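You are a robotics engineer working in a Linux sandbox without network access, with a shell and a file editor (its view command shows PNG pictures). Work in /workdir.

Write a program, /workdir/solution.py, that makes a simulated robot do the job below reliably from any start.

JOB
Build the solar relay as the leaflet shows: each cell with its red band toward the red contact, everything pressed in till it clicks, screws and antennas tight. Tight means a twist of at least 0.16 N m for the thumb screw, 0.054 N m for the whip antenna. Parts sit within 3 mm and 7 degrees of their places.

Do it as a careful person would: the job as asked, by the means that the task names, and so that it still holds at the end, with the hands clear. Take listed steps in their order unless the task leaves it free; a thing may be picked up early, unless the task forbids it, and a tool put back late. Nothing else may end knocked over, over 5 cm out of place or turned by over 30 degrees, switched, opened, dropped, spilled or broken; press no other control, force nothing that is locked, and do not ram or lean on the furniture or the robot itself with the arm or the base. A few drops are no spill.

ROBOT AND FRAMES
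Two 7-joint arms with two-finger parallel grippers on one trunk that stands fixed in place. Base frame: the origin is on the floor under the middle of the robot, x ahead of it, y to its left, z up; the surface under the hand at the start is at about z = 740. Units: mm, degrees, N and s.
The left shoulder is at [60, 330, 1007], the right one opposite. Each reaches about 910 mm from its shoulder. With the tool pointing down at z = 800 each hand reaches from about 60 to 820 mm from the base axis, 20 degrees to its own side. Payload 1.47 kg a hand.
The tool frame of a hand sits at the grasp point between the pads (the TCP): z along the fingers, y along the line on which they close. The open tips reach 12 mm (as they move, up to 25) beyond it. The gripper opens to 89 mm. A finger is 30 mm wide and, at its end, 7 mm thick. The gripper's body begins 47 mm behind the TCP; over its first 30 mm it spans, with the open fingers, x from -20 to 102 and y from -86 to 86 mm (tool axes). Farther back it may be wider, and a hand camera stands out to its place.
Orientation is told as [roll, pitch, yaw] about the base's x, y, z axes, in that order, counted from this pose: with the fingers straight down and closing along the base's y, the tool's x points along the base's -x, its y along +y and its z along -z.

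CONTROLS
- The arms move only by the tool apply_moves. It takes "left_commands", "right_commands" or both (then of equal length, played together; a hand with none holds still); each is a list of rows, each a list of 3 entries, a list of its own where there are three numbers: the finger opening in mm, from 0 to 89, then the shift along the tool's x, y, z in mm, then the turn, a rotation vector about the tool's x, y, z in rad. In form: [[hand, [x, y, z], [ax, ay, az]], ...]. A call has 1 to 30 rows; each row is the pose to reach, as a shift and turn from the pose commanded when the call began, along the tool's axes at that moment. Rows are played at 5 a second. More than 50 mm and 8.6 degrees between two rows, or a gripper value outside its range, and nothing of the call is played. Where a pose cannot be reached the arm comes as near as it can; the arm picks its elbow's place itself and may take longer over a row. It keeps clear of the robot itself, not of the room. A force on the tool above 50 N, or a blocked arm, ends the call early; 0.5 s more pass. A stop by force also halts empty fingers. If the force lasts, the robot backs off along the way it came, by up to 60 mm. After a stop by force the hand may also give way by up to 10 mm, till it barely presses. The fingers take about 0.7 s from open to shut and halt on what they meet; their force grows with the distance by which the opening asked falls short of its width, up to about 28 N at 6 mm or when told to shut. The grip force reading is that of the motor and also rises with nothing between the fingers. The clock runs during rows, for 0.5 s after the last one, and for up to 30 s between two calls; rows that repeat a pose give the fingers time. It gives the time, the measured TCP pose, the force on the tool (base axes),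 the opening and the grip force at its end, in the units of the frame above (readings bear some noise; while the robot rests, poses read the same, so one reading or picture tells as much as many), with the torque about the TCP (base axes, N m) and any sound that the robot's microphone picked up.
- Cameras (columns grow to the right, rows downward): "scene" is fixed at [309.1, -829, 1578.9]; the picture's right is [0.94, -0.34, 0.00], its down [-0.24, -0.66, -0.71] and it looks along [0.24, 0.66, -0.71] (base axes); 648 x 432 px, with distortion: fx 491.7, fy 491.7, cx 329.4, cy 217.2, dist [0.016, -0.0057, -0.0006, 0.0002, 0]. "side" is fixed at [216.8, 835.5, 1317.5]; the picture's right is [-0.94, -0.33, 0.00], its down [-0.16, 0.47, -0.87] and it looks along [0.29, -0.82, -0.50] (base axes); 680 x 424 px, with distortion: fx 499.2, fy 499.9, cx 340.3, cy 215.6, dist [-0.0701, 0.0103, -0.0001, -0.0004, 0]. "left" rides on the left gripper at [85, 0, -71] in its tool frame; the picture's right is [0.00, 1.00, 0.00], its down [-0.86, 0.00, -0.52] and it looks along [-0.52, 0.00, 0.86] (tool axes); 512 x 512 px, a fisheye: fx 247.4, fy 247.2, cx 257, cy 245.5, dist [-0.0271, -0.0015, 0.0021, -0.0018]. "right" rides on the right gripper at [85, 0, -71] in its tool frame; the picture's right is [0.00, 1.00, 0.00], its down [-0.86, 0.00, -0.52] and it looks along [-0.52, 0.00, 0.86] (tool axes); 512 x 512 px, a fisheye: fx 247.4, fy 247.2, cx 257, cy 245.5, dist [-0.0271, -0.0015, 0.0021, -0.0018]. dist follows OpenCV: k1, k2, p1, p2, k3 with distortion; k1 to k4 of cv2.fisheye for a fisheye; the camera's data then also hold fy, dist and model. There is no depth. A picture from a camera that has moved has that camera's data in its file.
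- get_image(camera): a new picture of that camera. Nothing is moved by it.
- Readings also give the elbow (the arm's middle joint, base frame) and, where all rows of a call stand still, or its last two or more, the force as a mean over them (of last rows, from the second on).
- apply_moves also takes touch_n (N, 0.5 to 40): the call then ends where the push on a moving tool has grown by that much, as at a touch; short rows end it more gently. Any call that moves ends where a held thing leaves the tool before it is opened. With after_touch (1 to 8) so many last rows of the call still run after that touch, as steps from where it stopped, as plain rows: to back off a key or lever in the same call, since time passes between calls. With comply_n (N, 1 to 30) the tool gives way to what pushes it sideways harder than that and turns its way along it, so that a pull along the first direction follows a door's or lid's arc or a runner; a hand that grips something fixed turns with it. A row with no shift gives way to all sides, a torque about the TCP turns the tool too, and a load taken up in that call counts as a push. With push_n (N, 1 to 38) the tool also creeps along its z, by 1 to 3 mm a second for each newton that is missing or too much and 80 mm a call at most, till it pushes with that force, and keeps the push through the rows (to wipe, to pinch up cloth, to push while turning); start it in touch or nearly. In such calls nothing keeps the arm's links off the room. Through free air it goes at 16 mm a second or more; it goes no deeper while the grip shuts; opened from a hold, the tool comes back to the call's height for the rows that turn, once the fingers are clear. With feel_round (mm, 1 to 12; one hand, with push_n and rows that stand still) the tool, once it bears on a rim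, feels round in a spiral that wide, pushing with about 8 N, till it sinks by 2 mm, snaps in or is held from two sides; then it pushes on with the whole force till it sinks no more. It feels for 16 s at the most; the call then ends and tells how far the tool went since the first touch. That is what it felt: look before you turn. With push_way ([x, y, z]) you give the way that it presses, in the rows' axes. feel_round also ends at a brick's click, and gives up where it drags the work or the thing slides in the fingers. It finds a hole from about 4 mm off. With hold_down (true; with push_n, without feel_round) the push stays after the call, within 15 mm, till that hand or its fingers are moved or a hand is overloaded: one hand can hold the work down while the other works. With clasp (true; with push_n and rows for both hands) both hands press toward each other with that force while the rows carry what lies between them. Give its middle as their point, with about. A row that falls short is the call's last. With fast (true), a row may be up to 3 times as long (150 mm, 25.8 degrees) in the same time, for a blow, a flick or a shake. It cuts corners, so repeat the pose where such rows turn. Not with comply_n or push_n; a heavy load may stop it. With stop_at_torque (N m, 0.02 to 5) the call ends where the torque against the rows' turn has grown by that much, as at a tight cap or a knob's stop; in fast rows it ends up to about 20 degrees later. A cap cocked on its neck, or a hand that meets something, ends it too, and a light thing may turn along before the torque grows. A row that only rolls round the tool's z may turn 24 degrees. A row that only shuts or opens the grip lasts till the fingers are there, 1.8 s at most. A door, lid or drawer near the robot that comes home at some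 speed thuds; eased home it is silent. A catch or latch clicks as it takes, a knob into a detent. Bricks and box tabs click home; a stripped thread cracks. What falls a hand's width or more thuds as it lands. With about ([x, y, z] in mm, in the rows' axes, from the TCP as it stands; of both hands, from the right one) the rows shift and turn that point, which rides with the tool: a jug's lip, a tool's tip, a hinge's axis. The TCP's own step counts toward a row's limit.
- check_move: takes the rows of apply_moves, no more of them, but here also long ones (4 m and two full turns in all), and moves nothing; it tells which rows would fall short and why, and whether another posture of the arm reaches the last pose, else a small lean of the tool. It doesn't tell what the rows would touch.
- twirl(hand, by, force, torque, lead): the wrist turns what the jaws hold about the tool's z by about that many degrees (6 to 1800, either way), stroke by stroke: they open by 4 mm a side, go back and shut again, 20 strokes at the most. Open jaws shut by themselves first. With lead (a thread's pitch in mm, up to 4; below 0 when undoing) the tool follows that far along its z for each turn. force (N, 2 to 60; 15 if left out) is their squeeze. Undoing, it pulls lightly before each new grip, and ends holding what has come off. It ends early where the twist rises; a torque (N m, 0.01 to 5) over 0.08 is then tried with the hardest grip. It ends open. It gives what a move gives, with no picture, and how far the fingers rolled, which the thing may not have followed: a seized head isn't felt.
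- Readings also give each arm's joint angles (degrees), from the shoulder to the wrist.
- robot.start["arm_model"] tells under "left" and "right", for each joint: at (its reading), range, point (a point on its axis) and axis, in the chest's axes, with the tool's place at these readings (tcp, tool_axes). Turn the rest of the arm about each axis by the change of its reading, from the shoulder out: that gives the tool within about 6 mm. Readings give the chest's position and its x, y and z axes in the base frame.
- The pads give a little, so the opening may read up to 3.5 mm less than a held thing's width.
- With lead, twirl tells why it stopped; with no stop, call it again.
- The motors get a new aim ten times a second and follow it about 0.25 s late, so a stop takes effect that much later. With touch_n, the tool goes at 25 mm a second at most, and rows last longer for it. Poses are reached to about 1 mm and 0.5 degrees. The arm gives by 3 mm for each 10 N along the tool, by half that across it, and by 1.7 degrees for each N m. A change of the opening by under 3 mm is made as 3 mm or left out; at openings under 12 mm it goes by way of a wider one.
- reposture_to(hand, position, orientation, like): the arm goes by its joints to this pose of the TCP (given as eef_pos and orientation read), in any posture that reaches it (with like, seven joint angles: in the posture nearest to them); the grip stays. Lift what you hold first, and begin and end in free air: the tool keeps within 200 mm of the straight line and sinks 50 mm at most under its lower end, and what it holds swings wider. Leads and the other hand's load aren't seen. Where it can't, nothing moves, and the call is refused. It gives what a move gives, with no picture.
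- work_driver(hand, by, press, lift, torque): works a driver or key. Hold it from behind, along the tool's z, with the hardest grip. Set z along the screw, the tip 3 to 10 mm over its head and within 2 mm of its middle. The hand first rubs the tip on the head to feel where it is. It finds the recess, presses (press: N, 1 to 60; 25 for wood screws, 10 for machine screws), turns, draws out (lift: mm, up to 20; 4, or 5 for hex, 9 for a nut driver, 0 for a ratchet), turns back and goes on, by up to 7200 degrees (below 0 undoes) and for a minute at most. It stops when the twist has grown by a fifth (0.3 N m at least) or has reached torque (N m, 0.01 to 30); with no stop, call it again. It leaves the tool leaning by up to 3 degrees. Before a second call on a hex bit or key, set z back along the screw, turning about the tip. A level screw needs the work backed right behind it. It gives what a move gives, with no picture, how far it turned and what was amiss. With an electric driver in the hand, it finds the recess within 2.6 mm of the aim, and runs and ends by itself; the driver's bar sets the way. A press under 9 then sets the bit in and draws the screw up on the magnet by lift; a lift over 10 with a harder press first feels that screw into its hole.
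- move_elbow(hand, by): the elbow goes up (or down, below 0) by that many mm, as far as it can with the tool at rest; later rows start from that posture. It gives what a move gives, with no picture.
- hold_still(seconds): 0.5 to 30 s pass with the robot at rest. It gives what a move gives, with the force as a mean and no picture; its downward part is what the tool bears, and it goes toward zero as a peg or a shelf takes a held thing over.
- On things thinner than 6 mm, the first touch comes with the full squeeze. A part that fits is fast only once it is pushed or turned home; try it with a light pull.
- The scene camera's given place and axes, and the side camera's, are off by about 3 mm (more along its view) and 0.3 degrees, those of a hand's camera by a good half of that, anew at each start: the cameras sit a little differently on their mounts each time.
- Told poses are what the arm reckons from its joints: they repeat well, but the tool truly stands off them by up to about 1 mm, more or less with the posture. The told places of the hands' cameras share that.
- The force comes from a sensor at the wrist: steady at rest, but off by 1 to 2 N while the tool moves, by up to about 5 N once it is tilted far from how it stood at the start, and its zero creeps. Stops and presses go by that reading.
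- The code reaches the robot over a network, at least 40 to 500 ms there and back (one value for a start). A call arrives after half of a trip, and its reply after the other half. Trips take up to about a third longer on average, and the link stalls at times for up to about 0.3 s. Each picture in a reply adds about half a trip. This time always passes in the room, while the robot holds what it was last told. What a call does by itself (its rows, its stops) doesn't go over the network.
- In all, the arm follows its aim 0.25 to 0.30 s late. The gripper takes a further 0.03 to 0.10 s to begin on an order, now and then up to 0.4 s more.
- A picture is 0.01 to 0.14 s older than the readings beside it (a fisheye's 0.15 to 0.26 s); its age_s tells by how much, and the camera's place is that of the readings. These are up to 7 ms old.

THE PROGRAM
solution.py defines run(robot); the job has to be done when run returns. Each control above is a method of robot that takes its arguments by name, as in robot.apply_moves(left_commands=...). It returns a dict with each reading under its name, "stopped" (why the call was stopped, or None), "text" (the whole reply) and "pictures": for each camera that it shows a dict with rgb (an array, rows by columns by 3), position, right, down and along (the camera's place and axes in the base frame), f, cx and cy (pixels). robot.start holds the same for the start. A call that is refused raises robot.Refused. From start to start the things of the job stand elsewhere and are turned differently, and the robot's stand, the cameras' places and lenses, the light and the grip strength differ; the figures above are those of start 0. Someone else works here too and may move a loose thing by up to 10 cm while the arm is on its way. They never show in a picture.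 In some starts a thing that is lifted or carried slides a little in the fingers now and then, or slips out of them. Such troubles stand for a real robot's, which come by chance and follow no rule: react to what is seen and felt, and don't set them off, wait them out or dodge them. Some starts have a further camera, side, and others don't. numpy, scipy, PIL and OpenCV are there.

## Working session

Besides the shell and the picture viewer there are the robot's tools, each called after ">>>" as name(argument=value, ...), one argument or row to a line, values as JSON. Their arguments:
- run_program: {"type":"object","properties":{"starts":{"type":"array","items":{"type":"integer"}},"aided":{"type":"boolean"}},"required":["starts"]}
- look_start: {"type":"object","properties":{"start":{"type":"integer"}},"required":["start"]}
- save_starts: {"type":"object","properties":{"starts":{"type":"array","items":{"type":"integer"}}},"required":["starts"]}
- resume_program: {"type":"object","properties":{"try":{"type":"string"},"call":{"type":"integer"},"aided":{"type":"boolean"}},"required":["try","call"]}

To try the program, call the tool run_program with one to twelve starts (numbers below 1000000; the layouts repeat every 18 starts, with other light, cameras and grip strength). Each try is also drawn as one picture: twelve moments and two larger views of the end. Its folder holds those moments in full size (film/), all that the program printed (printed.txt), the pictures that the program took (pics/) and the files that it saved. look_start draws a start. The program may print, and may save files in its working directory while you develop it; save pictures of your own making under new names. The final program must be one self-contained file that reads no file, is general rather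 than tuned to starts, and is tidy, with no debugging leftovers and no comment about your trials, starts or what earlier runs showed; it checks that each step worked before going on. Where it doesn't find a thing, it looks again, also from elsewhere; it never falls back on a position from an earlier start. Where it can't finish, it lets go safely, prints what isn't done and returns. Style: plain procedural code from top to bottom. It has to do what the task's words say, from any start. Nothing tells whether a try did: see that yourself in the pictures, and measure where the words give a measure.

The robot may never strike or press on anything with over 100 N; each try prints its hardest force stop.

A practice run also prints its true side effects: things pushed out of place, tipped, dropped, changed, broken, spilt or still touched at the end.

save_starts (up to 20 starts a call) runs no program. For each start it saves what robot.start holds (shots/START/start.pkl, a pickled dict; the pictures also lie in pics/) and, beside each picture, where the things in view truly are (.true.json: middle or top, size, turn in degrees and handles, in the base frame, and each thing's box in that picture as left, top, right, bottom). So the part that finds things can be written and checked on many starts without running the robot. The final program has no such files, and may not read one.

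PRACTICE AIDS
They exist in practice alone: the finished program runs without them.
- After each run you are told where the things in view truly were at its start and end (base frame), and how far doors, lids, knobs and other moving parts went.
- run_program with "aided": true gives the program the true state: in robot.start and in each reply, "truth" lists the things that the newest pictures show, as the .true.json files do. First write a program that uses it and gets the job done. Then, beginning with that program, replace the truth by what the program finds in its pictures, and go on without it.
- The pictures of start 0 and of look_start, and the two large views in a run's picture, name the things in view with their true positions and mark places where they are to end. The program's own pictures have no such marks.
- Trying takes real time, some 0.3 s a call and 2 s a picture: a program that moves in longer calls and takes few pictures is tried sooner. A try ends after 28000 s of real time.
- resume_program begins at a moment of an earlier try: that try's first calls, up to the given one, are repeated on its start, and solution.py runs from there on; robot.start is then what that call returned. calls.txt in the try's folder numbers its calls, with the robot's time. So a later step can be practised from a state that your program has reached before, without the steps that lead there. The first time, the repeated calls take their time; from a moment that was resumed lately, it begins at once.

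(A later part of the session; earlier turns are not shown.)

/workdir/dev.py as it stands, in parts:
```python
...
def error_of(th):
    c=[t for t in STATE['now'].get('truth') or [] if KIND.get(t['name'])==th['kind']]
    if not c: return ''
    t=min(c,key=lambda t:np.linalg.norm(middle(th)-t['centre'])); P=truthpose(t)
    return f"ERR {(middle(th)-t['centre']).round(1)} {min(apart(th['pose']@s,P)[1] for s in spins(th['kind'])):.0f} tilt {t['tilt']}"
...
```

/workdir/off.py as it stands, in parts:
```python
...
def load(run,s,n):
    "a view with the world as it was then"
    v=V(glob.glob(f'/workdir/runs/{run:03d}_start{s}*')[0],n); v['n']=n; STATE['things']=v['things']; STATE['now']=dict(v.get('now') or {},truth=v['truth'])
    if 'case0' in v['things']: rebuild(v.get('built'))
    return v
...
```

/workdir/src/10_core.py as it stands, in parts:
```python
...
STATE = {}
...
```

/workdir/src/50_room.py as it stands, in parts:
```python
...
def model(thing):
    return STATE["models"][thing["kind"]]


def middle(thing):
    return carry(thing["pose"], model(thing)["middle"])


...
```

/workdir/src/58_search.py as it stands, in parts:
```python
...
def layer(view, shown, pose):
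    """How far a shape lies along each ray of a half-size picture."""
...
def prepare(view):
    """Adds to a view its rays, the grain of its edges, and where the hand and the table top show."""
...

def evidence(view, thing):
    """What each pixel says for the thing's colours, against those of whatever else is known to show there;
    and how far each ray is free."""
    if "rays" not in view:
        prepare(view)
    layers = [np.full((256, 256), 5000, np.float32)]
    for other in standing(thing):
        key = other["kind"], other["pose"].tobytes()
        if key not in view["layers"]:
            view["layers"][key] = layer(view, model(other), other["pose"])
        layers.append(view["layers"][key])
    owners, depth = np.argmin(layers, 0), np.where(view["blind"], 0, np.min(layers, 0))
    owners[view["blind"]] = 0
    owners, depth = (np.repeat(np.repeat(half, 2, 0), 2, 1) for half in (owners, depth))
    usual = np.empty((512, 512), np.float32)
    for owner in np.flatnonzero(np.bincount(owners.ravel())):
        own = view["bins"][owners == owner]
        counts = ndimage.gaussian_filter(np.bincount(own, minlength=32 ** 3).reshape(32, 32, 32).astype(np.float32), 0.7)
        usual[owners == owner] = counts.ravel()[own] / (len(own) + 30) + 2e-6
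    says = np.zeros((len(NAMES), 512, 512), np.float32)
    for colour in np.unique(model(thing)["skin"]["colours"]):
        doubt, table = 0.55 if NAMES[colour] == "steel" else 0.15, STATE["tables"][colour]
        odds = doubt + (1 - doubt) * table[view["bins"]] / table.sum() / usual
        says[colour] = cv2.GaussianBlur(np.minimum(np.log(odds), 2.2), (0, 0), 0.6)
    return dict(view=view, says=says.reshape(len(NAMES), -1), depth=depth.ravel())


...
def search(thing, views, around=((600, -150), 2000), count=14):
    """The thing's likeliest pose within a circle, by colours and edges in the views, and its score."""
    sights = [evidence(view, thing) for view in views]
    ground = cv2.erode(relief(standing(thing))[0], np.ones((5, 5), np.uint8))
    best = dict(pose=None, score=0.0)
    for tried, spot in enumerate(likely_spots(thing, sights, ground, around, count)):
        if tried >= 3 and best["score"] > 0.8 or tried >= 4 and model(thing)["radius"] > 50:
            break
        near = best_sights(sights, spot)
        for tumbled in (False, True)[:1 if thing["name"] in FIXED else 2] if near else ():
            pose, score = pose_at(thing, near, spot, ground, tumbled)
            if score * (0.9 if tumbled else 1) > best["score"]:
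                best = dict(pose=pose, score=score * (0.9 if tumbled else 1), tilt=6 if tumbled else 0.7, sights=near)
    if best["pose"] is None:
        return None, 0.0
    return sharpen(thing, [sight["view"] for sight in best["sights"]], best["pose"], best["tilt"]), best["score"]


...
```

```bash
cd /workdir; cat src/60_plan.py src/70_steps.py
```

```text
# ---------------------------------------------------------------- choosing grasps

ACROSS_X = turn("z", 90)
PAD_SPOTS = list(itertools.product((0, -7, 7), (-1, 1, 2.5, 4, 5.5, 8, 11, 15)))
EDGE_SPOTS = list(itertools.product((0, -9, 9, -13, 13), (2, 2.5, 4, 8)))


def module_pinches(kind):
    length, width = CANS[kind][:2]
    return [(shift(0, 1.5, 14.5) @ ACROSS_X, length, (width / 2, 4), 0), (shift(0, 1.5, 14.5), width, (length / 2, 4), 0.3),
            (shift(0, 0, 8.8) @ ACROSS_X, 28, (15, 0), 2.5), (shift(0, 0, 8.8), 32, (13, 0), 2.5),
            (shift(z=3.5), PLUGS[kind][2], (6, 3), 2)]


def pinches(kind):
    """Where a part may be pinched: a frame whose y is the closing line, the width, the half sizes of the patch, a cost."""
    if kind in SOCKETS:
        return module_pinches(kind)
    return dict(
        cell=[(np.eye(4), 18, (0, 13), 0)],
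        fuse=[(shift(z=17) @ ACROSS_X, 19, (2.5, 2.5), 0), (shift(z=17), 6, (9, 2.5), 0.5),
              (shift(z=10) @ ACROSS_X, 19, (2.5, 2.5), 0)],
        capsule=[(shift(z=22), 16, (0, 7), 0)],
        keeper=[(shift(z=7), 13, (13, 4), 0), (shift(z=6) @ turn("x", 90), 12, (13, 5), 1),
                (shift(z=7) @ ACROSS_X, 62, (6, 4), 3)],
        lid=[(shift(z=41), 18, (11, 8), 0), (shift(z=41) @ ACROSS_X, 24, (8, 8), 0.5)],
        screw=[(shift(z=46), 23, (0, 5), 0), (shift(z=22), 5, (0, 13), 0.5), (shift(z=9), 5, (0, 8), 2.5)],
        panel=[(shift(z=14), 56, (13, 2.5), 0)],
        vent=[(shift(z=11.5), 18, (0, 4.5), 0)],
        antenna=[(shift(z=78), 9.5, (0, 14), 0), (shift(z=48), 10, (0, 14), 1.5), (shift(z=18), 13, (0, 11), 2)])[kind]


@functools.cache
def spins(kind):
    """The turns of a part that leave it as it was."""
    count = dict(cell=24, capsule=24, screw=24, vent=24, antenna=24, fuse=2, keeper=2, panel=2).get(kind, 1)
    turns = [turn("z", 360 * k / count) for k in range(count)]
    if kind == "capsule":
        turns += [spin @ shift(z=30) @ turn("x", 180) for spin in turns]
    return np.array(turns)


@functools.cache
def grasps(kind):
    """All ways to hold a part: the tool's pose in its frame, the width, a cost, and a number for the tool's bearing."""
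    part = STATE["models"][kind]
    found = dict(pose=[], width=[], cost=[], bearing=[])
    bearings = itertools.product(pinches(kind), range(0, 360, 10), (0, 180) if len(spins(kind)) == 1 else (0,))
    for bearing, ((frame, width, (length, height), cost), pitch, flip) in enumerate(bearings):
        patch = np.array([(x, 0, z) for x in np.linspace(-length, length, 5) for z in np.linspace(-height, height, 7)])
        fingers, palm = hand_points(round(width + 2))[0][::2], hand_shape(width + 2, fingers=False)
        for offset, depth in EDGE_SPOTS if kind == "fuse" else PAD_SPOTS:
            local = turn("y", pitch) @ turn("z", flip) @ DOWN @ shift(offset, 0, depth - tips(width))
            on_pad, pose = carry(inverse(local), patch), frame @ local
            share = ((np.abs(on_pad[:, 0]) < 14.8) & (on_pad[:, 2] < tips(width) - 1.2)).mean()
            if (share > 0.3 and distance(part, carry(pose, fingers)).min() > 0.7
                    and distance(palm, carry(inverse(pose), part["corners"])).min() > 2):
                worth = cost + 4 * (1 - share) ** 2 + 0.1 * abs(offset) + 0.02 * depth
                for key, value in zip(found, (pose, width, worth, bearing)):
                    found[key].append(value)
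    return {key: np.array(values) for key, values in found.items()}


def crowding(maps, poses, width, gap):
    """A cost for tool poses by how near the hand comes to things, shut or opened by gap; infinite where it would touch."""
    fingers, body = hand_points(round(width + gap))
    fingers = np.r_[fingers, hand_points(round(width))[0]]
    costs = np.full(len(poses), np.inf)
    free = np.flatnonzero(headroom(maps[0], poses, fingers[::9]) > 0.3)
    free = free[headroom(maps[1], poses[free], body[::7]) > 4]
    free = free[headroom(maps[0], poses[free], fingers) > 0.3]
    free = free[headroom(maps[1], poses[free], body) > 4]
    costs[free] = sum(cost * (headroom(maps[level], poses[free], points[::3]) < least) for level, points, least, cost in
                      ((0, fingers, 1.2, 0.7), (1, fingers, 0.3, 1.0), (2, fingers, 0.3, 0.3), (2, body, 4, 3.0)))
    return costs


def reach_costs(hand, poses, maps):
    joints, costs = postures(hand, poses)
    return np.where(arm_room(maps, hand, joints) > 15, costs, np.inf)


def approaches(hand, kind, poses, maps, chosen, gap=6, easy_lean=90, roll=45):
    """For the chosen grasps and each of these poses of the part: what it costs to have the hand there."""
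    table = {key: values[chosen] for key, values in grasps(kind).items()}
    tools = (np.asarray(poses)[None] @ table["pose"][:, None]).astype(np.float32)
    wrists = tools[..., :3, 3] - 260 * tools[..., :3, 2] - STATE["arms"][hand]["point"][0]
    possible = ((lean(tools) < 76) & (np.abs(tools[..., 2, 1]) < math.sin(math.radians(roll)))
                & (np.linalg.norm(wrists, axis=-1) < 745))
    costs = np.where(possible, lean(tools) / 40 + (lean(tools) / easy_lean) ** 2, np.inf)
    for width in np.unique(table["width"]):
        these = possible & (table["width"] == width)[:, None]
        costs[these] += crowding(maps, tools[these], width, gap)
    rows, columns = np.nonzero(np.isfinite(costs))
    if len(rows):
        _, first, back = np.unique(table["bearing"][rows] * len(poses) + columns, return_index=True, return_inverse=True)
        costs[rows, columns] += reach_costs(hand, tools[rows[first], columns[first]].astype(float), maps)[back]
    return costs


def best_approaches(hand, kind, pose, maps, **options):
    """For every grasp: the least cost of holding a part at this pose, and the spin of the part that gives it."""
    costs = approaches(hand, kind, pose @ spins(kind), maps, slice(None), **options)
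    return grasps(kind)["cost"] + costs.min(1), spins(kind)[costs.argmin(1)]


def best_picks(hand, thing, maps):
    """For every grasp: the cost of picking the part up so, its spin, and how much wider the fingers come down."""
    wide, wide_spins = best_approaches(hand, thing["kind"], thing["pose"], maps, gap=12)
    narrow, narrow_spins = best_approaches(hand, thing["kind"], thing["pose"], maps, gap=6)
    tight = narrow + 1.5 < wide
    return (np.minimum(wide, narrow + 1.5) + 0.3 * STATE["aside"][hand],
            np.where(tight[:, None, None], narrow_spins, wide_spins), np.where(tight, 6, 12))


def finger_block(poses, widths):
    """One box round both fingers for each tool pose: its middle, axes and half sizes."""
    ends = np.array([tips(width) for width in widths])
    halves = np.c_[np.full(len(widths), 16), widths / 2 + 18, np.full(len(widths), 35)]
    return poses[:, :3, 3] + (ends - 35)[:, None] * poses[:, :3, 2], poses[:, :3, :3], halves


def sharing(givers, giver_widths, takers, taker_widths):
    """For each pair of tool poses on one part: a cost for both hands holding it at once."""
    one, one_axes, one_halves = finger_block(givers, giver_widths)
    other, other_axes, other_halves = finger_block(takers, taker_widths)
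    turns, offsets = np.einsum("nji,mjk->nmik", one_axes, other_axes), other[None] - one[:, None]
    gaps = np.maximum(
        np.abs(np.einsum("nji,nmj->nmi", one_axes, offsets)) - one_halves[:, None]
        - np.einsum("nmik,mk->nmi", np.abs(turns), other_halves),
        np.abs(np.einsum("mji,nmj->nmi", other_axes, offsets)) - other_halves[None]
        - np.einsum("nmik,ni->nmk", np.abs(turns), one_halves)).max(2)
    cameras = np.linalg.norm((takers @ MOUNT)[None, :, :3, 3] - (givers @ MOUNT)[:, None, :3, 3], axis=2)
    fine = (gaps > 1.2) & (cameras > 120) & (turns[..., 2, 2] < 0.1) & (turns[..., 2, 2] > -0.8)
    return np.where(fine, 2 / np.maximum(gaps, 1) - turns[..., 2, 2], np.inf)


def grip_of(hand, kind, index, spin, gap=12):
    """A grasp to be made: the part's pose is first turned by spin, then the tool stands at pose in it."""
    return dict(hand=hand, pose=grasps(kind)["pose"][index], width=grasps(kind)["width"][index], spin=spin, gap=gap)


def endings(kind, goal, maps):
    """For each hand and grasp: the cost of getting the part to the goal once it is held so, the spin that it has
    there, and the other hand's grasp if it is passed on first."""
    table = grasps(kind)
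    places = {hand: best_approaches(hand, kind, goal, maps, easy_lean=10, roll=12) for hand in HANDS}
    quarters = spins(kind)[::6 if len(spins(kind)) > 2 else 1]
    ways = {}
    for hand, other in (HANDS, HANDS[::-1]):
        costs, turned = places[hand][0] - table["cost"], places[hand][1].copy()
        takers = [None] * len(costs)
        offers = [(index, spin) for index in np.argsort(places[other][0])[:40] for spin in quarters
                  if np.isfinite(places[other][0][index])]
        if offers:
            chosen = [index for index, _ in offers]
            passed = 3 + places[other][0][chosen] + sharing(
                table["pose"], table["width"], np.array([spin @ table["pose"][index] for index, spin in offers]),
                table["width"][chosen])
            for giver in np.flatnonzero(passed.min(1) < costs):
                index, spin = offers[passed[giver].argmin()]
                costs[giver], turned[giver] = passed[giver].min(), places[other][1][index]
                takers[giver] = grip_of(other, kind, index, spin)
        ways[hand] = dict(costs=costs, turned=turned, takers=takers)
    return ways


def free_spots(maps, radius):
    """A few places on the table with room around them, in easy reach of both hands."""
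    room = cv2.distanceTransform((maps[0] < TABLE + 1).astype(np.uint8), cv2.DIST_L2, 3)
    grid = np.array(list(itertools.product(range(360, 660, 15), range(-560, 300, 15))))
    free = room[tuple((grid - MAP_CORNER).T)] - radius
    worth = np.where(free > 20, np.minimum(free, 90) - 0.12 * np.hypot(*(grid - (440, -40)).T), -np.inf)
    spots = []
    while len(spots) < 5 and np.isfinite(worth.max()):
        spots.append(grid[worth.argmax()])
        worth[np.hypot(*(grid - spots[-1]).T) < 110] = -np.inf
    return spots


def plan_stopover(thing, goal, maps, picks, ways):
    """Ways to set a part down so that it can be taken to the goal from there, or is nearer to that."""
    kind = thing["kind"]
    table, turns = grasps(kind), spins(kind)
    stops = np.array([shift(x, y, TABLE) @ turn("z", yaw) @ rest for x, y in free_spots(maps, model(thing)["radius"])
                      for rest in rests(kind) for yaw in range(0, 360, 30 if len(turns) < 24 or abs(rest[2, 2]) < 0.9 else 360)])
    if not len(stops):
        return []
    spun = (stops[:, None] @ turns).reshape(-1, 4, 4)

    def by_stop(hand, costs, **options):
        ranked = np.argsort(costs)[:np.isfinite(costs).sum()]
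        chosen = ranked[np.sort(np.unique(table["bearing"][ranked] * 100 + (table["cost"][ranked] // 0.7), return_index=True)[1])][:80]
        totals = costs[chosen, None] + approaches(hand, kind, spun, maps, chosen, roll=8, **options)
        return chosen, totals.reshape(len(chosen), len(stops), len(turns))

    upright = (stops[:, None] @ turns)[..., 2, :3] @ goal[2, :3]
    onward = 30 + np.degrees(np.arccos(np.clip(upright.max(1), -1, 1))) / 4
    for hand in HANDS:
        totals = by_stop(hand, table["cost"] + ways[hand]["costs"], gap=12)[1]
        onward = np.minimum(onward, totals.min((0, 2), initial=np.inf))
    plans = []
    for hand in HANDS:
        costs, pick_spins, gaps = picks[hand]
        chosen, totals = by_stop(hand, costs)
        totals = totals + onward[:, None] + 3
        if np.isfinite(totals).any():
            row, stop, spin = np.unravel_index(totals.argmin(), totals.shape)
            index = chosen[row]
            plans.append(dict(cost=totals.min(), first=grip_of(hand, kind, index, pick_spins[index], gaps[index]),
                              stop=stops[stop] @ turns[spin]))
    return plans


def rough_grasps(thing):
    """Tool poses whose pads would close on a part, square to it or not: poses, widths and costs."""
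    part = model(thing)
    points = carry(thing["pose"], np.r_[part["skin"]["points"][::2], part["edges"][:, :3]])
    sizes = np.ptp(part["corners"], axis=0)
    places = np.arange(-4, 5) * max(11, sizes.max() / 9 - 2)
    poses, widths, costs = [], [], []
    for place in places[np.abs(places) < sizes.max() / 2 - 7]:
        centre = shift(*carry(thing["pose"], part["middle"] + place * np.eye(3)[sizes.argmax()]))
        for yaw, pitch, roll in itertools.product(range(0, 360, 15), (0, 15, 30, 42, 54, 66), (0, -9, 9)):
            frame = centre @ turn("z", yaw) @ turn("y", pitch) @ turn("x", roll) @ DOWN
            x, y, z = carry(inverse(frame), points).T
            for offset, depth in itertools.product((0, -7, 7), (-3, 0, 2.2, 4.5, 7)):
                swept, held_fast = (np.abs(x - offset) < 16.5) & (z < depth + 1), (np.abs(x - offset) < 16.5) & (z < depth - 3)
                if held_fast.sum() < 8:
                    continue
                low, high = y[swept].min(), y[swept].max()
                if 4 < high - low < 80 and y[held_fast].min() < low + 0.8 and y[held_fast].max() > high - 0.8:
                    askew = abs(x[swept & (y < low + 0.8)].mean() - x[swept & (y > high - 0.8)].mean())
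                    poses.append(frame @ shift(offset, (low + high) / 2, depth - tips(high - low)))
                    widths.append(2 * math.ceil((high - low) / 2))
                    costs.append(askew / 10 + abs(roll) / 8 + pitch / 40 + abs(place) / 25 + abs(offset) / 10 - depth / 4)
    return np.array(poses).reshape(-1, 4, 4), np.array(widths), np.array(costs)


def plan_rescue(thing, maps):
    """Ways to pinch a part that lies awkwardly, so that it can be laid down in the open."""
    poses, widths, costs = rough_grasps(thing)
    for width in np.unique(widths):
        costs[widths == width] += crowding(maps, poses[widths == width], width, 7)
    poses, widths, costs = (values[np.isfinite(costs)] for values in (poses, widths, costs))
    plans = []
    for hand in HANDS:
        totals = costs + reach_costs(hand, poses, maps)
        if np.isfinite(totals).any():
            best = totals.argmin()
            plans.append(dict(cost=totals[best], first=dict(hand=hand, pose=inverse(thing["pose"]) @ poses[best],
                                                            width=widths[best], spin=np.eye(4), gap=7, rough=True)))
    return plans


def plan_carry(thing, goal):
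    """The best way to take a part from where it lies towards the goal. A plan has a first grasp, and either a stop
    on the table or the spin at the goal and perhaps a second grasp."""
    kind, maps = thing["kind"], relief(standing(thing))
    picks = {hand: best_picks(hand, thing, maps) for hand in HANDS}
    ways, plans = endings(kind, goal, maps), []
    for hand in HANDS:
        costs, pick_spins, gaps = picks[hand]
        totals = costs + ways[hand]["costs"]
        best = totals.argmin()
        if np.isfinite(totals[best]):
            plans.append(dict(cost=totals[best], first=grip_of(hand, kind, best, pick_spins[best], gaps[best]),
                              second=ways[hand]["takers"][best], turned=ways[hand]["turned"][best]))
    if all(plan["cost"] > 6 for plan in plans):
        plans += plan_stopover(thing, goal, maps, picks, ways)
    plans = plans or plan_rescue(thing, maps)
    if not plans:
        raise Trouble(f"no hand can get at the {thing['name']}")
    return min(plans, key=lambda plan: plan["cost"])


def meeting(thing, grip):
    """A pose of a held part, low over the table, at which the other hand can take it so."""
    maps, giver = relief(standing()), thing["hand"]
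    tools = {giver: inverse(thing["hold"]), grip["hand"]: grip["pose"]}
    left, right = tools["left"][:3, 2], tools["right"][:3, 2]
    own = np.eye(4)
    own[:3, 1], own[:3, 2] = unit(right - left), -unit(right + left)
    own[:3, 0], own[:3, 3] = np.cross(own[:3, 1], own[:3, 2]), model(thing)["middle"]
    places = list(itertools.product((400, 460, 520), (-80, 0, 80), (70, 110, 160, 220), (-30, 0, 30), (0, -25)))
    poses = np.array([shift(x, y, TABLE + z) @ turn("z", yaw) @ turn("y", tilt) @ inverse(own) for x, y, z, yaw, tilt in places])
    costs = np.array([z / 60 + abs(yaw) / 60 + abs(y) / 300 for _, y, z, yaw, _ in places])
    costs += (above(maps[2], poses[:, None, :3, 3] * [1, 1, 0] + (TABLE + 1) * UP) < 0)
    for hand, pose in tools.items():
        for back in (0, 60):
            joints, awkward = postures(hand, poses @ pose @ shift(z=-back))
            room = np.minimum(headroom(maps[2], poses @ pose @ shift(z=-back), np.concatenate(hand_points(40))),
                              arm_room(maps, hand, joints))
            costs += np.where(room > 22, awkward, np.inf)
    if np.isinf(costs.min()):
        raise Trouble("the hands find no place to meet")
    return poses[costs.argmin()]


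# ---------------------------------------------------------------- handling parts

def along(pose, way, length):
    return shift(*(length * way)) @ pose


def press(hand, newtons, way=-UP, rows=3, **options):
    return move(hand, tool(hand), rest=rows, push_n=newtons, push_way=(tool(hand)[:3, :3].T @ way).tolist(), **options)


def close_on(thing, grip, pose, way):
    """Brings the open fingers round a part along a way, and shuts them."""
    hand, goal = grip["hand"], pose @ grip["pose"]
    settle(hand, along(goal, way, -14))
    move(hand, goal, step=3, touch_n=4)
    rep(hand, "down", goal)
    if (goal[:3, 3] - tool(hand)[:3, 3]) @ way > 3:
        glide(hand, along(goal, way, -30), step=10)
        raise Trouble(f"the fingers met something on their way to the {thing['kind']}")
    set_grip(hand, 0)
    rep(hand, "shut", goal)
    if opening(hand) < 2 or not grip.get("rough") and abs(opening(hand) - grip["width"]) > 4:
        set_grip(hand, grip["width"] + grip["gap"])
        glide(hand, along(goal, way, -30), step=10)
        raise Trouble(f"the fingers missed the {thing['kind']}")
    off = untwist(inverse(tool(hand)) @ goal) * [1, 0, 1, 0, 1, 0]
    thing.update(hand=hand, width=opening(hand), hold=twist(off) @ inverse(grip["pose"]))


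def side_view(hand, pose):
    """A tool pose near the given one, from which the camera sees the same spot from elsewhere."""
    steps = [-70 * unit(pose[:3, 0] * [1, 1, 0]), 60 * pose[:3, 1], -60 * pose[:3, 1], -40 * pose[:3, 2], 10 * UP]
    poses = np.array([shift(*(step * [1, 1, 0] + 28 * UP)) @ pose for step in steps])
    maps, points = relief(standing()), travel_points(hand)
    for each, cost in zip(poses, reach_costs(hand, poses, maps)):
        if np.isfinite(cost) and headroom(maps[1], between(pose, each, 10), points).min() > 4:
            return each
    return pose


def fetch(thing, grip):
    """Picks a part up, unless a close look shows that it lies otherwise than the grasp was planned for."""
    hand, planned = grip["hand"], thing["pose"] @ grip["spin"]
    thing["pose"] = planned
    set_grip(hand, grip["width"] + grip["gap"])
    hover = lifted(planned @ grip["pose"], 40)
    travel(hand, side_view(hand, hover))
    views = [look(hand)]
    glide(hand, hover)
    views.append(look(hand))
    thing["pose"] = grounded(thing, locate(thing, views))
    note("found", views[0], moved_by(thing, planned, thing["pose"]), error_of(thing))
    goal, maps = (thing["pose"] @ grip["pose"])[None], relief(standing(thing))
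    length, angle = apart(planned @ grip["pose"], goal[0])
    if length > 8 or angle > 12 or np.isinf(crowding(maps, lifted(goal, 0.7), grip["width"], grip["gap"]) + postures(hand, goal)[1]):
        return False
    close_on(thing, grip, thing["pose"], -UP)
    move(hand, lifted(tool(hand), 22), step=10)
    return True


def hand_over(thing, grip):
    giver, taker, width = thing["hand"], grip["hand"], thing["width"]
    thing["hold"] = thing["hold"] @ grip["spin"]
    travel(giver, meeting(thing, grip) @ inverse(thing["hold"]))
    check_hold(thing, look(giver))
    set_grip(taker, grip["width"] + grip["gap"])
    STATE["aside"][taker] = False
    pose = tool(giver) @ thing["hold"]
    go_over(taker, pose @ grip["pose"] @ shift(-30, 0, -60))
    views = [look(taker)]
    glide(taker, pose @ grip["pose"] @ shift(z=-25), step=20)
    views.append(look(taker))
    check_load(giver)
    judge = functools.partial(rate, thing, [evidence(view, thing) for view in views])
    seen, score = climb(judge, pose[None], model(thing)["middle"], np.full(3, 1.5), np.zeros(3))
    seen, support = fit([(view, model(thing)) for view in views], seen, [2, 2, 2, 2, 2, 2], (3, 2, 1.5),
                        [(hand_shape(opening(giver)), tool(giver))])
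    note("pass", views[0], moved_by(thing, pose, seen), score, support)
    close_on(thing, grip, seen, (seen @ grip["pose"])[:3, 2])
    set_grip(giver, width + 12)
    glide(giver, tool(giver) @ shift(z=-60), step=20)
    park(giver)


def let_go(thing, pose, gap=7):
    hand = thing["hand"]
    thing.update(hand=None, pose=pose)
    set_grip(hand, thing["width"] + gap)
    move(hand, lifted(tool(hand), 35), step=12)


def put(thing, stop):
    """Sets a held part down on the table."""
    hand = thing["hand"]
    travel(hand, lifted(stop @ inverse(thing["hold"]), 25))
    check_hold(thing, look(hand))
    goal = stop @ inverse(thing["hold"])
    glide(hand, lifted(goal, 8), step=12)
    move(hand, lifted(goal, -4), step=1.5, touch_n=2.5)
    rep(hand, "put", goal)
    let_go(thing, stop, 12)


def lay_down(thing):
    """Sets a held part down in the open, the same way up as it is held."""
    hand, maps = thing["hand"], relief(standing())
    pose = tool(hand) @ thing["hold"]
    low = min(carry(pose, model(thing)["corners"])[:, 2].min(), carry(tool(hand), travel_points(hand))[:, 2].min() - 1)
    stops = np.array([shift(x, y, TABLE - low) @ turn("z", yaw) @ shift(*-carry(pose, model(thing)["middle"])[:2]) @ pose
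                      for x, y in free_spots(maps, model(thing)["radius"]) for yaw in range(0, 360, 30)]).reshape(-1, 4, 4)
    goals = stops @ inverse(thing["hold"])
    costs = reach_costs(hand, goals, maps) + crowding(maps, goals, thing["width"], 12) + np.arange(len(goals)) / 30
    if np.isinf(costs.min(initial=np.inf)):
        raise Trouble(f"there is no room to set the {thing['kind']} down")
    goal = goals[costs.argmin()]
    travel(hand, lifted(goal, 15))
    move(hand, lifted(goal, -6), step=1.5, touch_n=2.5)
    let_go(thing, stops[costs.argmin()], 12)


def take_up(thing, seat):
    """Gets a part into the hand that is to fit it; gives the seat as it is spun for that."""
    for _ in range(8):
        if thing["pose"] is None:
            find_again(thing)
        thing["pose"] = grounded(thing, thing["pose"])
        plan = plan_carry(thing, STATE["things"]["case0"]["pose"] @ seat)
        note_plan(thing, plan)
        if not fetch(thing, plan["first"]):
            continue
        if "turned" in plan:
            if plan["second"]:
                hand_over(thing, plan["second"])
            return seat @ plan["turned"]
        if "stop" in plan:
            put(thing, plan["stop"])
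        else:
            lay_down(thing)
        thing.update(last=thing["pose"], pose=thing["pose"] if "stop" in plan else None)
    raise Trouble(f"the {thing['kind']} does not come to lie well")


def line_up(thing, seat):
    """Brings a held part to just over its seat; gives the tool's pose with the part home."""
    hand, case = thing["hand"], STATE["things"]["case0"]
    rise = -headroom(relief([case])[1], case["pose"] @ seat, model(thing)["edges"][:, :3])[0]
    views = []
    for height in (40, 6):
        goal = lifted(case["pose"] @ seat @ inverse(thing["hold"]), rise + height)
        if views:
            glide(hand, goal, step=12)
        else:
            travel(hand, goal)
        views.append(look(hand))
        check_load(hand)
        check_hold(thing, views[-1])
        locate_case(views)
    goal = case["pose"] @ seat @ inverse(thing["hold"])
    settle(hand, lifted(goal, rise + 3), 0.2)
    rep(hand, "over", goal)
    return goal


def build_in(thing, seat):
    """Makes a part that is home one thing with the case."""
    case, solids = STATE["things"]["case0"], model(STATE["things"]["case0"])["solids"]
    if thing["kind"] == "lid":
        solids = [solid for solid in solids if np.abs(solid["top"][:, :2]).max(0) @ [0, 1] > 59 or np.abs(solid["top"][:, 0]).max() > 94]
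    case["kind"] = "case with " + thing["name"]
    STATE["models"][case["kind"]] = model_of(solids + [moved(solid, seat) for solid in model(thing)["solids"]])
    del STATE["things"][thing["name"]]
```

```bash
cd /workdir; cat dev.py ex.py off.py
```

```text
import pickle, time
RESUME=None
KIND={'relay case':'case','drying capsule':'capsule','relay lid':'lid','radio module':'radio','position module':'position','charger module':'charger','sensor module':'sensor','lithium cell':'cell','fuse':'fuse','cell keeper':'keeper','thumb screw':'screw','vent cap':'vent','solar panel':'panel','whip antenna':'antenna'}
def truthpose(t):
    k=KIND[t['name']]; m=STATE['models'][k]; R=turn('z',t['yaw'])
    if k=='cell': R=R@turn('x',-90)
    elif t['tilt']>60: R=R@(turn('x',90) if k=='fuse' else turn('y',-90))
    return shift(*t['centre'])@R@shift(*-m['middle'])
def six(T):
    s=untwist(T); return np.r_[s[:3],np.degrees(s[3:])].round(1)
def moved_by(thing,a,b):
    c=shift(*carry(a,model(thing)['middle'])); return six(inverse(c)@b@inverse(a)@c)
def error_of(th):
    c=[t for t in STATE['now'].get('truth') or [] if KIND.get(t['name'])==th['kind']]
    if not c: return ''
    t=min(c,key=lambda t:np.linalg.norm(middle(th)-t['centre'])); P=truthpose(t)
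    return f"ERR {(middle(th)-t['centre']).round(1)} {min(apart(th['pose']@s,P)[1] for s in spins(th['kind'])):.0f} tilt {t['tilt']}"
def short(x): return ' '.join(f'{v:.1f}' for v in x).join('[]').replace('-0.0','0').replace('0.0','0') if isinstance(x,(np.ndarray,list)) else f'{x:.2f}' if isinstance(x,float) else str(x)
def note(tag,view,*a): print('  ',tag,view.get('n'),*map(short,a))
def note_plan(th,p):
    g=p['first']; STATE['tag']=th['name']
    print(th['name'],g['hand'],f"cost {p['cost']:.1f} lean {lean(th['pose']@g['spin']@g['pose']):.0f} w {g['width']}",'ROUGH' if g.get('rough') else 'STOP' if 'stop' in p else 'PASS' if p['second'] else '','t',STATE['now']['time'],'call',STATE.get('calls'))
def odd(r):
    return [l for l in r['text'].split('\n') if not l.startswith(('left_','right_','chest','time','taken','stops so far')) and 'joints allow' not in l]
_order=order
def order(control,**a):
    STATE['calls']=STATE.get('calls',0)+1; r=_order(control,**a); ls=odd(r)
    if ls: print('     >>',control,*[l.replace('; the commanded pose is now the measured one','').replace("the commanded pose now lies on the row's line, as far along as the tool got",'').replace('(the readings are from after the stop)','') for l in ls])
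    return r
_look=look
def look(hand):
    v=_look(hand); n=STATE['n']=STATE.get('n',0)+1
    d={k:x for k,x in v.items() if k not in ('hand','image')}; d['cast']=STATE['casts'][hand]; d['things']=STATE['things']; d['truth']=STATE['now'].get('truth'); d['tag']=STATE.get('tag'); d['built']=STATE.get('built'); d['now']={k:x for k,x in STATE['now'].items() if k.startswith(HANDS)}
    v['n']=n; pickle.dump(d,open(f'view{n:03d}.pkl','wb')); return v
_build_in=build_in
def build_in(thing,seat):
    STATE['built']=STATE.get('built',[])+[(dict(thing),seat)]; _build_in(thing,seat)
def rep(h,tag='',ref=None):
    r=STATE['now']; print('  ',tag,short(r[h+'_eef_pos'] if ref is None else tool(h)[:3,3]-ref[:3,3]),'F',short(r[h+'_force']),'open',r[h+'_opening'],'t',r['time'])
def begin0(robot):
    STATE.update(robot=robot,now=dict(robot.start),grip={h:89. for h in HANDS},aside={h:False for h in HANDS},mounts={h:MOUNT for h in HANDS},casts={h:np.ones(3,np.float32) for h in HANDS},things={})
    read_arms(robot.start); STATE['tables']=colour_tables(); STATE['models']=all_models()
def checkpoint(tag):
    d={k:v for k,v in STATE.items() if k not in ('robot','now','models','tables')}; d['now']={k:v for k,v in STATE['now'].items() if k not in('pictures',)}
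    pickle.dump(d,open(f'check_{STATE.get("calls",0):04d}_{tag}.pkl','wb'))
def rebuild(built):
    case=STATE['things']['case0']; case['kind']='case'
    for th,seat in built or []:
        if 'case with '+th['name'] in STATE['models']: case['kind']='case with '+th['name']
        else: STATE['things'][th['name']]=th; _build_in(th,seat)
def restore(robot):
    import base64,zlib
    STATE.update(pickle.loads(zlib.decompress(base64.b64decode(RESUME)))); STATE['robot']=robot; STATE['now']={**STATE['now'],**robot.start}
    STATE['tables']=colour_tables(); STATE['models']=all_models(); rebuild(STATE.get('built'))
def run(robot):
    if RESUME: restore(robot)
    else: begin0(robot); find_everything()
    seats=all_seats()
    for number in (0,11):
        kind,seat=seats[number]; thing=STATE['things'][kind+'0']
        checkpoint(thing['name'])
        for attempt in range(4):
          try:
            seat2=take_up(thing,seat); hand=thing['hand']; goal=line_up(thing,seat2)
            STATE.update(goal=goal,seat2=seat2); checkpoint(thing['name']+'_over')
            move(hand,goal,step=1.5,touch_n=2.5); rep(hand,'touch',goal)
            r=press(hand,35,feel_round=2); rep(hand,'felt',goal)
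            order('hold_still',seconds=1); rep(hand,'still',goal)
            let_go(thing,None); look(hand); build_in(thing,seat); break
          except Trouble as e: print('TROUBLE',e)
    checkpoint('end')
import glob,pickle,time,sys
for f in sorted(glob.glob('/workdir/src/*.py')): exec(compile(open(f).read(),f,'exec'))
import meas; from meas import sheet,save
STATE['tables']=colour_tables()
def mk(c,opening=None,gain=1):
    v={k:c[k] for k in ('f','fy','cx','cy','dist')}; v['camera']=meas.campose(c); v['image']=(c['rgb']*gain).astype(np.float32)
    v['tool']=c['tool']; v['opening']=c['opening']; v['hand']=(hand_shape(c['opening']),c['tool']); return v
def draw(view,model,pose,s=4,reach=3,screens=(),size=None,gam=.7):
    f=match_edges(view,model,pose,reach,list(screens))
    c=pixels(view,carry(inverse(view['camera'])@pose,model['corners'])); lo=np.clip(c.min(0)-8,0,500).astype(int); hi=np.clip(c.max(0)+8,10,511).astype(int)
    if size:
        m=(lo+hi)//2; r=max(hi-lo)//2; s=size/(2*r); lo=m-r; hi=m+r
    im=cv2.warpAffine(view['image'],np.array([[s,0,-lo[0]*s],[0,s,-lo[1]*s]],float),(size,size) if size else tuple(((hi-lo)*s).astype(int)),flags=cv2.INTER_CUBIC)
    im=(255*(np.clip(im,0,255)/255)**gam).astype(np.uint8)
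    for p,t,w in zip(f['places'],f['targets'],f['weights']):
        a,b=((p-lo)*s*16).astype(int),((t-lo)*s*16).astype(int)
        if w>.1: cv2.line(im,tuple(a),tuple(b),(0,255,0),1,cv2.LINE_AA,4)
        cv2.circle(im,tuple(a),14,(255,0,255),-1,cv2.LINE_AA,4)
    return im
def dims(views,model,pose,which=None,reach=3,poses=None):
    poses=poses or [pose]*len(views)
    F=[match_edges(v,model,p,reach,[]) for v,p in zip(views,poses)]
    for i,so in enumerate(model['solids']):
        if which and i not in which: continue
        c=np.r_[so['foot'],so['top']]; lo,hi=c.min(0),c.max(0)
        def res(x):
            out=[]
            for f,p in zip(F,poses):
                m=f['solid']==i; t=(f['points'][m]-lo)/(hi-lo)
                if so['flat']: t[:,2]=1
                g={k:f[k][m] for k in ('targets','normals')}; g['view']=f['view']; g['points']=f['points'][m]+(1-t)*x[:3]+t*x[3:]
                out.append(misses(g,inverse(f['view']['camera'])@p))
            return np.concatenate(out)
        w=np.concatenate([f['weights'][f['solid']==i] for f in F])
        if w.sum()<1: continue
        x=adjust(res,w,np.zeros(6),np.full(6,1.5),1.5); x=adjust(res,w,x,np.full(6,1.5),.8); a,b=lo+x[:3],hi+x[3:]
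        print(f"{i:2d} {NAMES[so['colour']]:6s} mid {(a+b)[0]/2:6.1f} {(a+b)[1]/2:6.1f} size {(b-a)[0]:5.1f} {(b-a)[1]:5.1f} z {a[2]:5.1f} {b[2]:5.1f} | d {x.round(1)} w {w.sum():.0f}")
def colours(views,model,pose):
    out={}
    for v in views:
        seen=inverse(v['camera'])@pose; sk=model['skin']; k=np.argmax(SIGHTS@unit(inverse(seen)[:3,3]-model['middle']))
        P=carry(seen,sk['points']); m=(sk['shown'][k]>.3*sk['shown'].max())&~covered(v,P,[v['hand']])
        if not m.any(): continue
        for c,p in zip(sk['colours'][m],sample(v['image'],pixels(v,P[m]))): out.setdefault(c,[]).append(p)
    for c,p in out.items():
        p=np.array(p); p=p[np.argsort(p.sum(1))]; n=len(p)
        print('   ',NAMES[c],n,[p[int(n*a):int(n*b)+1].mean(0).round().astype(int).tolist() for a,b in ((.05,.2),(.4,.6),(.8,.95))],'fit',STATE['tables'][c,bins(p)].mean().round(2))
def allviews(run='006_start0',pat='*'):
    return {f.split('/')[-1][:-4]:mk(meas.L(f.split('/')[-1][:-4],run)) for f in sorted(glob.glob(f'runs/{run}/{pat}.pkl')) if 'fing' not in f}
def seeing(V,P,far=230,n=8):
    out=[]
    for k,v in V.items():
        p=carry(inverse(v['camera']),[P]); u=pixels(v,p)[0]
        if np.linalg.norm(p)<far and np.hypot(*(u-255))<215 and not covered(v,p,[v['hand']])[0]: out.append((np.linalg.norm(p),k))
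    return [V[k] for d,k in sorted(out)[:n]]
def study(V,solids,P,lee=[3,3,.01,.01,.01,8],n=6,far=230,size=250):
    m=model_of(solids,1.5); vs=seeing(V,P[:3,3],far,n+4)
    P,s=fit([(v,m) for v in vs],P,lee); print('pose',P[:3,3].round(2),round(heading(P),1),P[:3,2].round(3),'support',round(s,2),len(vs))
    dims(vs,m,P); colours(vs,m,P)
    ims=[draw(v,m,P,size=size) for v in vs[:n]]
    return ims+[ims[0]*0]*(n-len(ims))
STATE['models']=all_models()
def V(run,n):
    d=pickle.load(open(glob.glob(f'/workdir/runs/{run:03d}_*/view{n:03d}.pkl')[0],'rb')) if isinstance(run,int) else pickle.load(open(f'{run}/view{n:03d}.pkl','rb'))
    d['image']=d['rgb'].astype(np.float32); d['hand']=(hand_shape(d['opening']),d['tool']); STATE['casts']={d['side']:d['cast']}; balance(d); return d
def crop(v,P,r=60,size=300,gam=.7):
    m=pixels(v,carry(inverse(v['camera']),[P]))[0]; s=size/(2*r); lo=m-r
    im=cv2.warpAffine(v['image'],np.array([[s,0,-lo[0]*s],[0,s,-lo[1]*s]],float),(size,size),flags=cv2.INTER_CUBIC)
    return (255*(np.clip(im,0,255)/255)**gam).astype(np.uint8)
def tagged(im,t): cv2.putText(im,str(t),(3,14),0,.45,(255,255,0),1); return im
exec(open('/workdir/dev.py').read())
def survey_of(s):
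    run=glob.glob(f'/workdir/runs/01[01]_start{s}')[0]; M=pickle.load(open(run+'/mounts.pkl','rb')); r=pickle.load(open(run+'/start.pkl','rb'))
    vs=[V(run,n) for n in range(1,13)]; STATE['casts']={}; STATE['mounts']=M; read_arms(r); STATE['now']=r; STATE['aside']={h:False for h in HANDS}
    for v in vs: v['camera']=v['tool']@M[v['side']]
    for h in HANDS: find_cast(h,[v for v in vs if v['side']==h])
    T={}
    for t in r['truth']+[t for v in vs for t in v['truth']]: T[t['name'],tuple(t['centre'])]=t
    return vs,list(T.values())
LAYOUTS=list(range(15))+[16]
def load(run,s,n):
    "a view with the world as it was then"
    v=V(glob.glob(f'/workdir/runs/{run:03d}_start{s}*')[0],n); v['n']=n; STATE['things']=v['things']; STATE['now']=dict(v.get('now') or {},truth=v['truth'])
    if 'case0' in v['things']: rebuild(v.get('built'))
    return v
def incase(T):
    c=truthpose([t for t in T if t['name']=='relay case'][0])
    for t in T:
        p=carry(inverse(c),t['centre'])
        if abs(p[0])<120 and abs(p[1])<60: print('  ',t['name'],short(p),t['yaw']-heading(c),t['tilt'],t.get('foot_top_z'))
```

View /workdir/start0/pics/000_scene.png

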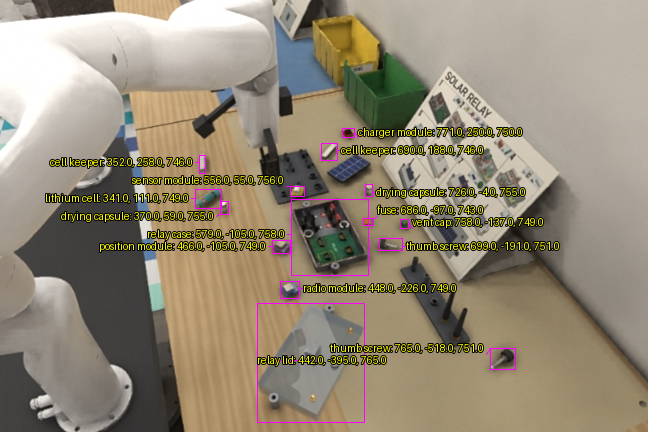

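```bash
cd /workdir; ls v | head -80; ls runs; ls runs/012_start0 | head -80; cat runs/012_start9/printed.txt | cut -c1-220 | tail -60
```

```text
a.png
a0.png
a1.png
b.png
benchy.pkl
c.png
m0.png
m1.png
o1.txt
o2.txt
s0.png
s1.png
s10.png
s11.png
s12.png
s13.png
s14.png
s16.png
s2.png
s3.png
s4.png
s5.png
s6.png
s7.png
s8.png
s9.png
world0.pkl
world1.pkl
world10.pkl
world11.pkl
world12.pkl
world13.pkl
world14.pkl
world16.pkl
world2.pkl
world3.pkl
world4.pkl
world5.pkl
world6.pkl
world7.pkl
world8.pkl
world9.pkl
002_start1
003_start0
004_start0
005_start0
006_start0
007_start0
008_start0
009_start0
010_start0
010_start1
010_start2
010_start3
011_start10
011_start11
011_start12
011_start13
011_start14
011_start16
011_start4
011_start5
011_start6
011_start7
011_start8
011_start9
012_start0
012_start9
calls.txt
check_0026_radio0.pkl
check_0126_radio0_over.pkl
check_0132_lid0.pkl
check_0164_end.pkl
film
film.png
pics
printed.txt
solution.py
view001.pkl
view002.pkl
view003.pkl
view004.pkl
view005.pkl
view006.pkl
view007.pkl
view008.pkl
view009.pkl
view010.pkl
view011.pkl
view012.pkl
view013.pkl
view014.pkl
view015.pkl
view016.pkl
view017.pkl
view018.pkl
view019.pkl
view020.pkl
view021.pkl
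view022.pkl
view023.pkl
view024.pkl
view025.pkl
view026.pkl
view027.pkl
view028.pkl
view029.pkl
view030.pkl
view031.pkl
view032.pkl
view033.pkl
view034.pkl
view035.pkl
view036.pkl
view037.pkl
view038.pkl
view039.pkl
view040.pkl
view041.pkl
view042.pkl
view043.pkl
view044.pkl
view045.pkl
view046.pkl
view047.pkl
radio0 left cost 0.2 lean 0 w 16  t 39.9 call 26
   found 13 [0.4 0.6 0 0.2 0.3 -0.1] ERR [-0.1  0.5  0.3] 0 tilt 0
   down [-0.4 0 -0.5] F [-0.1 0.2 -0.1] open 27.6 t 83.1
   shut [-0.5 0.1 -0.6] F [0 0.3 0.2] open 16.1 t 84.5
   hold 15 [-0.9 0 0.3 0 -4.6 0] [-1.0 0 1.1 0 -3.0 0] 0.71 0.48
   case 15 [-0.4 -1.0 0.4 0 -0.1 0] 1.43 0.67
   hold 16 [0.2 0 -0.5 0 -3.2 0] [0.1 0 -0.4 0 -2.1 0] 0.75 0.41
   case 16 [-0.1 0.3 0.5 0.1 0.1 0] 1.30 0.58
   over [0.3 0.3 8.9] F [0.2 0.3 0] open 16.1 t 97.3
     >> apply_moves stopped in row 5 (left hand): the force on the tool changed by as much as was asked; 
   touch [-0.2 -1.1 6.7] F [0.7 -1.9 -0.1] open 16.1 t 98.9
     >> apply_moves the left tool went since the first touch: [-0.2, 0.1, -0.9]
   felt [-0.4 -1.3 5.0] F [-3.2 -2.6 8.0] open 16.1 t 116.2
   still [-0.3 -1.3 5.0] F [-2.9 -2.6 8.0] open 16.1 t 117.8
lid0 right cost 0.6 lean 1 w 18  t 120.5 call 51
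TROUBLE the lid is not where it was
lid0 right cost 0.6 lean 0 w 18  t 174.2 call 83
TROUBLE the lid is not where it was
lid0 right cost 0.6 lean 0 w 18  t 230.4 call 114
TROUBLE the lid is not where it was
lid0 right cost 0.6 lean 0 w 18  t 284.1 call 145
TROUBLE the lid is not where it was
```

```bash
cd /workdir; python - <<'E'
import re
p='src/58_search.py'; s=open(p).read()
s=s.replace('''def evidence(view, thing):
    """What each pixel says for the thing's colours, against those of whatever else is known to show there;
    and how far each ray is free."""
    if "rays" not in view:
        prepare(view)
''','''def doubled(half):
    return np.repeat(np.repeat(half, 2, 0), 2, 1)


def evidence(view, thing, expected=None):
    """What each pixel says for the thing's colours, against those of whatever else is known to show there,
    leaving out where the thing is expected; and how far each ray is free."""
    if "rays" not in view:
        prepare(view)
''')
s=s.replace('''    owners, depth = (np.repeat(np.repeat(half, 2, 0), 2, 1) for half in (owners, depth))
    usual = np.empty((512, 512), np.float32)
    for owner in np.flatnonzero(np.bincount(owners.ravel())):
        own = view["bins"][owners == owner]
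        counts = ndimage.gaussian_filter(np.bincount(own, minlength=32 ** 3).reshape(32, 32, 32).astype(np.float32), 0.7)
        usual[owners == owner] = counts.ravel()[own] / (len(own) + 30) + 2e-6
''','''    others = doubled(np.isinf(layer(view, model(thing), expected))) if expected is not None else True
    owners, depth, usual = doubled(owners), doubled(depth), np.empty((512, 512), np.float32)
    for owner in np.flatnonzero(np.bincount(owners.ravel())):
        own = view["bins"][(owners == owner) & others]
        counts = ndimage.gaussian_filter(np.bincount(own, minlength=32 ** 3).reshape(32, 32, 32).astype(np.float32), 0.7)
        usual[owners == owner] = counts.ravel()[view["bins"][owners == owner]] / (len(own) + 30) + 2e-6
''')
s=s.replace('''    sights = [evidence(view, thing) for view in views]
    ground''','''    sights = [evidence(view, thing, thing["pose"]) for view in views]
    ground''')
open(p,'w').write(s)
E
cat > t9.py <<'E'
from off import *
import os
for s in (0,9):
    run=glob.glob(f'runs/012_start{s}')[0]
    tags={}
    for f in sorted(glob.glob(run+'/view*.pkl')):
        d=pickle.load(open(f,'rb')); n=int(f[-7:-4])
        h=[t for t in d['things'].values() if t['hand']]
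        tags[n]=(d['tag'],h[0]['name'] if h else None)
    print(s,tags)
    ns=[n for n,t in tags.items() if t[0]=='lid0']
    vs=[load(12,s,n) for n in ns[:2]]
    th=STATE['things']['lid0']; t=time.time()
    pose,score=search(th,vs,(middle(th),25),count=1); th2=dict(th,pose=pose)
    print(score,error_of(th2),time.time()-t)
E
export OMP_NUM_THREADS=1 OPENBLAS_NUM_THREADS=1; python t9.py | cut -c1-900; python - <<'E'
import pickle
d=pickle.load(open('/workdir/runs/012_start9/view015.pkl','rb')); print(d['truth'][:3])
E
```

```text
0 {1: (None, None), 2: (None, None), 3: (None, None), 4: (None, None), 5: (None, None), 6: (None, None), 7: (None, None), 8: (None, None), 9: (None, None), 10: (None, None), 11: (None, None), 12: (None, None), 13: ('radio0', None), 14: ('radio0', None), 15: ('radio0', None), 16: ('radio0', None), 17: ('radio0', None), 18: ('radio0', None), 19: ('radio0', 'radio0'), 20: ('radio0', None), 21: ('radio0', None), 22: ('radio0', 'radio0'), 23: ('radio0', None), 24: ('radio0', None), 25: ('radio0', None), 26: ('radio0', None), 27: ('radio0', 'radio0'), 28: ('radio0', 'radio0'), 29: ('radio0', 'radio0'), 30: ('radio0', 'radio0'), 31: ('radio0', 'radio0'), 32: ('radio0', 'radio0'), 33: ('radio0', None), 34: ('lid0', None), 35: ('lid0', None), 36: ('lid0', None), 37: ('lid0', None), 38: ('lid0', None), 39: ('lid0', None), 40: ('lid0', None), 41: ('lid0', None), 42: ('lid0', None), 43: ('lid0', Non
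1.421437727392077 ERR [-0.5 -0.3 -1.5] 1 tilt 0 1.6627557277679443
9 {1: (None, None), 2: (None, None), 3: (None, None), 4: (None, None), 5: (None, None), 6: (None, None), 7: (None, None), 8: (None, None), 9: (None, None), 10: (None, None), 11: (None, None), 12: (None, None), 13: ('radio0', None), 14: ('radio0', None), 15: ('radio0', 'radio0'), 16: ('radio0', 'radio0'), 17: ('radio0', None), 18: ('lid0', None), 19: ('lid0', None), 20: ('lid0', None), 21: ('lid0', None), 22: ('lid0', None), 23: ('lid0', None), 24: ('lid0', None), 25: ('lid0', None), 26: ('lid0', None), 27: ('lid0', None), 28: ('lid0', None), 29: ('lid0', None), 30: ('lid0', None), 31: ('lid0', None), 32: ('lid0', None), 33: ('lid0', None), 34: ('lid0', None), 35: ('lid0', None), 36: ('lid0', None), 37: ('lid0', None), 38: ('lid0', None), 39: ('lid0', None), 40: ('lid0', None), 41: ('lid0', None), 42: ('lid0', None), 43: ('lid0', None), 44: ('lid0', None), 45: ('lid0', None), 46: ('lid0',
1.3031879530606074 ERR [-0.8 -0.3 -1.5] 0 tilt 0 1.5774378776550293
[{'name': 'relay case', 'centre': [504.0, -182.0, 758.0], 'size': [223.0, 120.0, 36.0], 'yaw': 179.0, 'tilt': 0, 'foot_top_z': [740.0, 776.0]}, {'name': 'drying capsule', 'centre': [650.0, -61.0, 755.0], 'size': [16.0, 16.0, 30.0], 'yaw': 59.0, 'tilt': 0, 'foot_top_z': [740.0, 770.0]}, {'name': 'drying capsule', 'centre': [706.0, -198.0, 755.0], 'size': [16.0, 16.0, 30.0], 'yaw': 18.0, 'tilt': 0, 'foot_top_z': [740.0, 770.0]}]
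```

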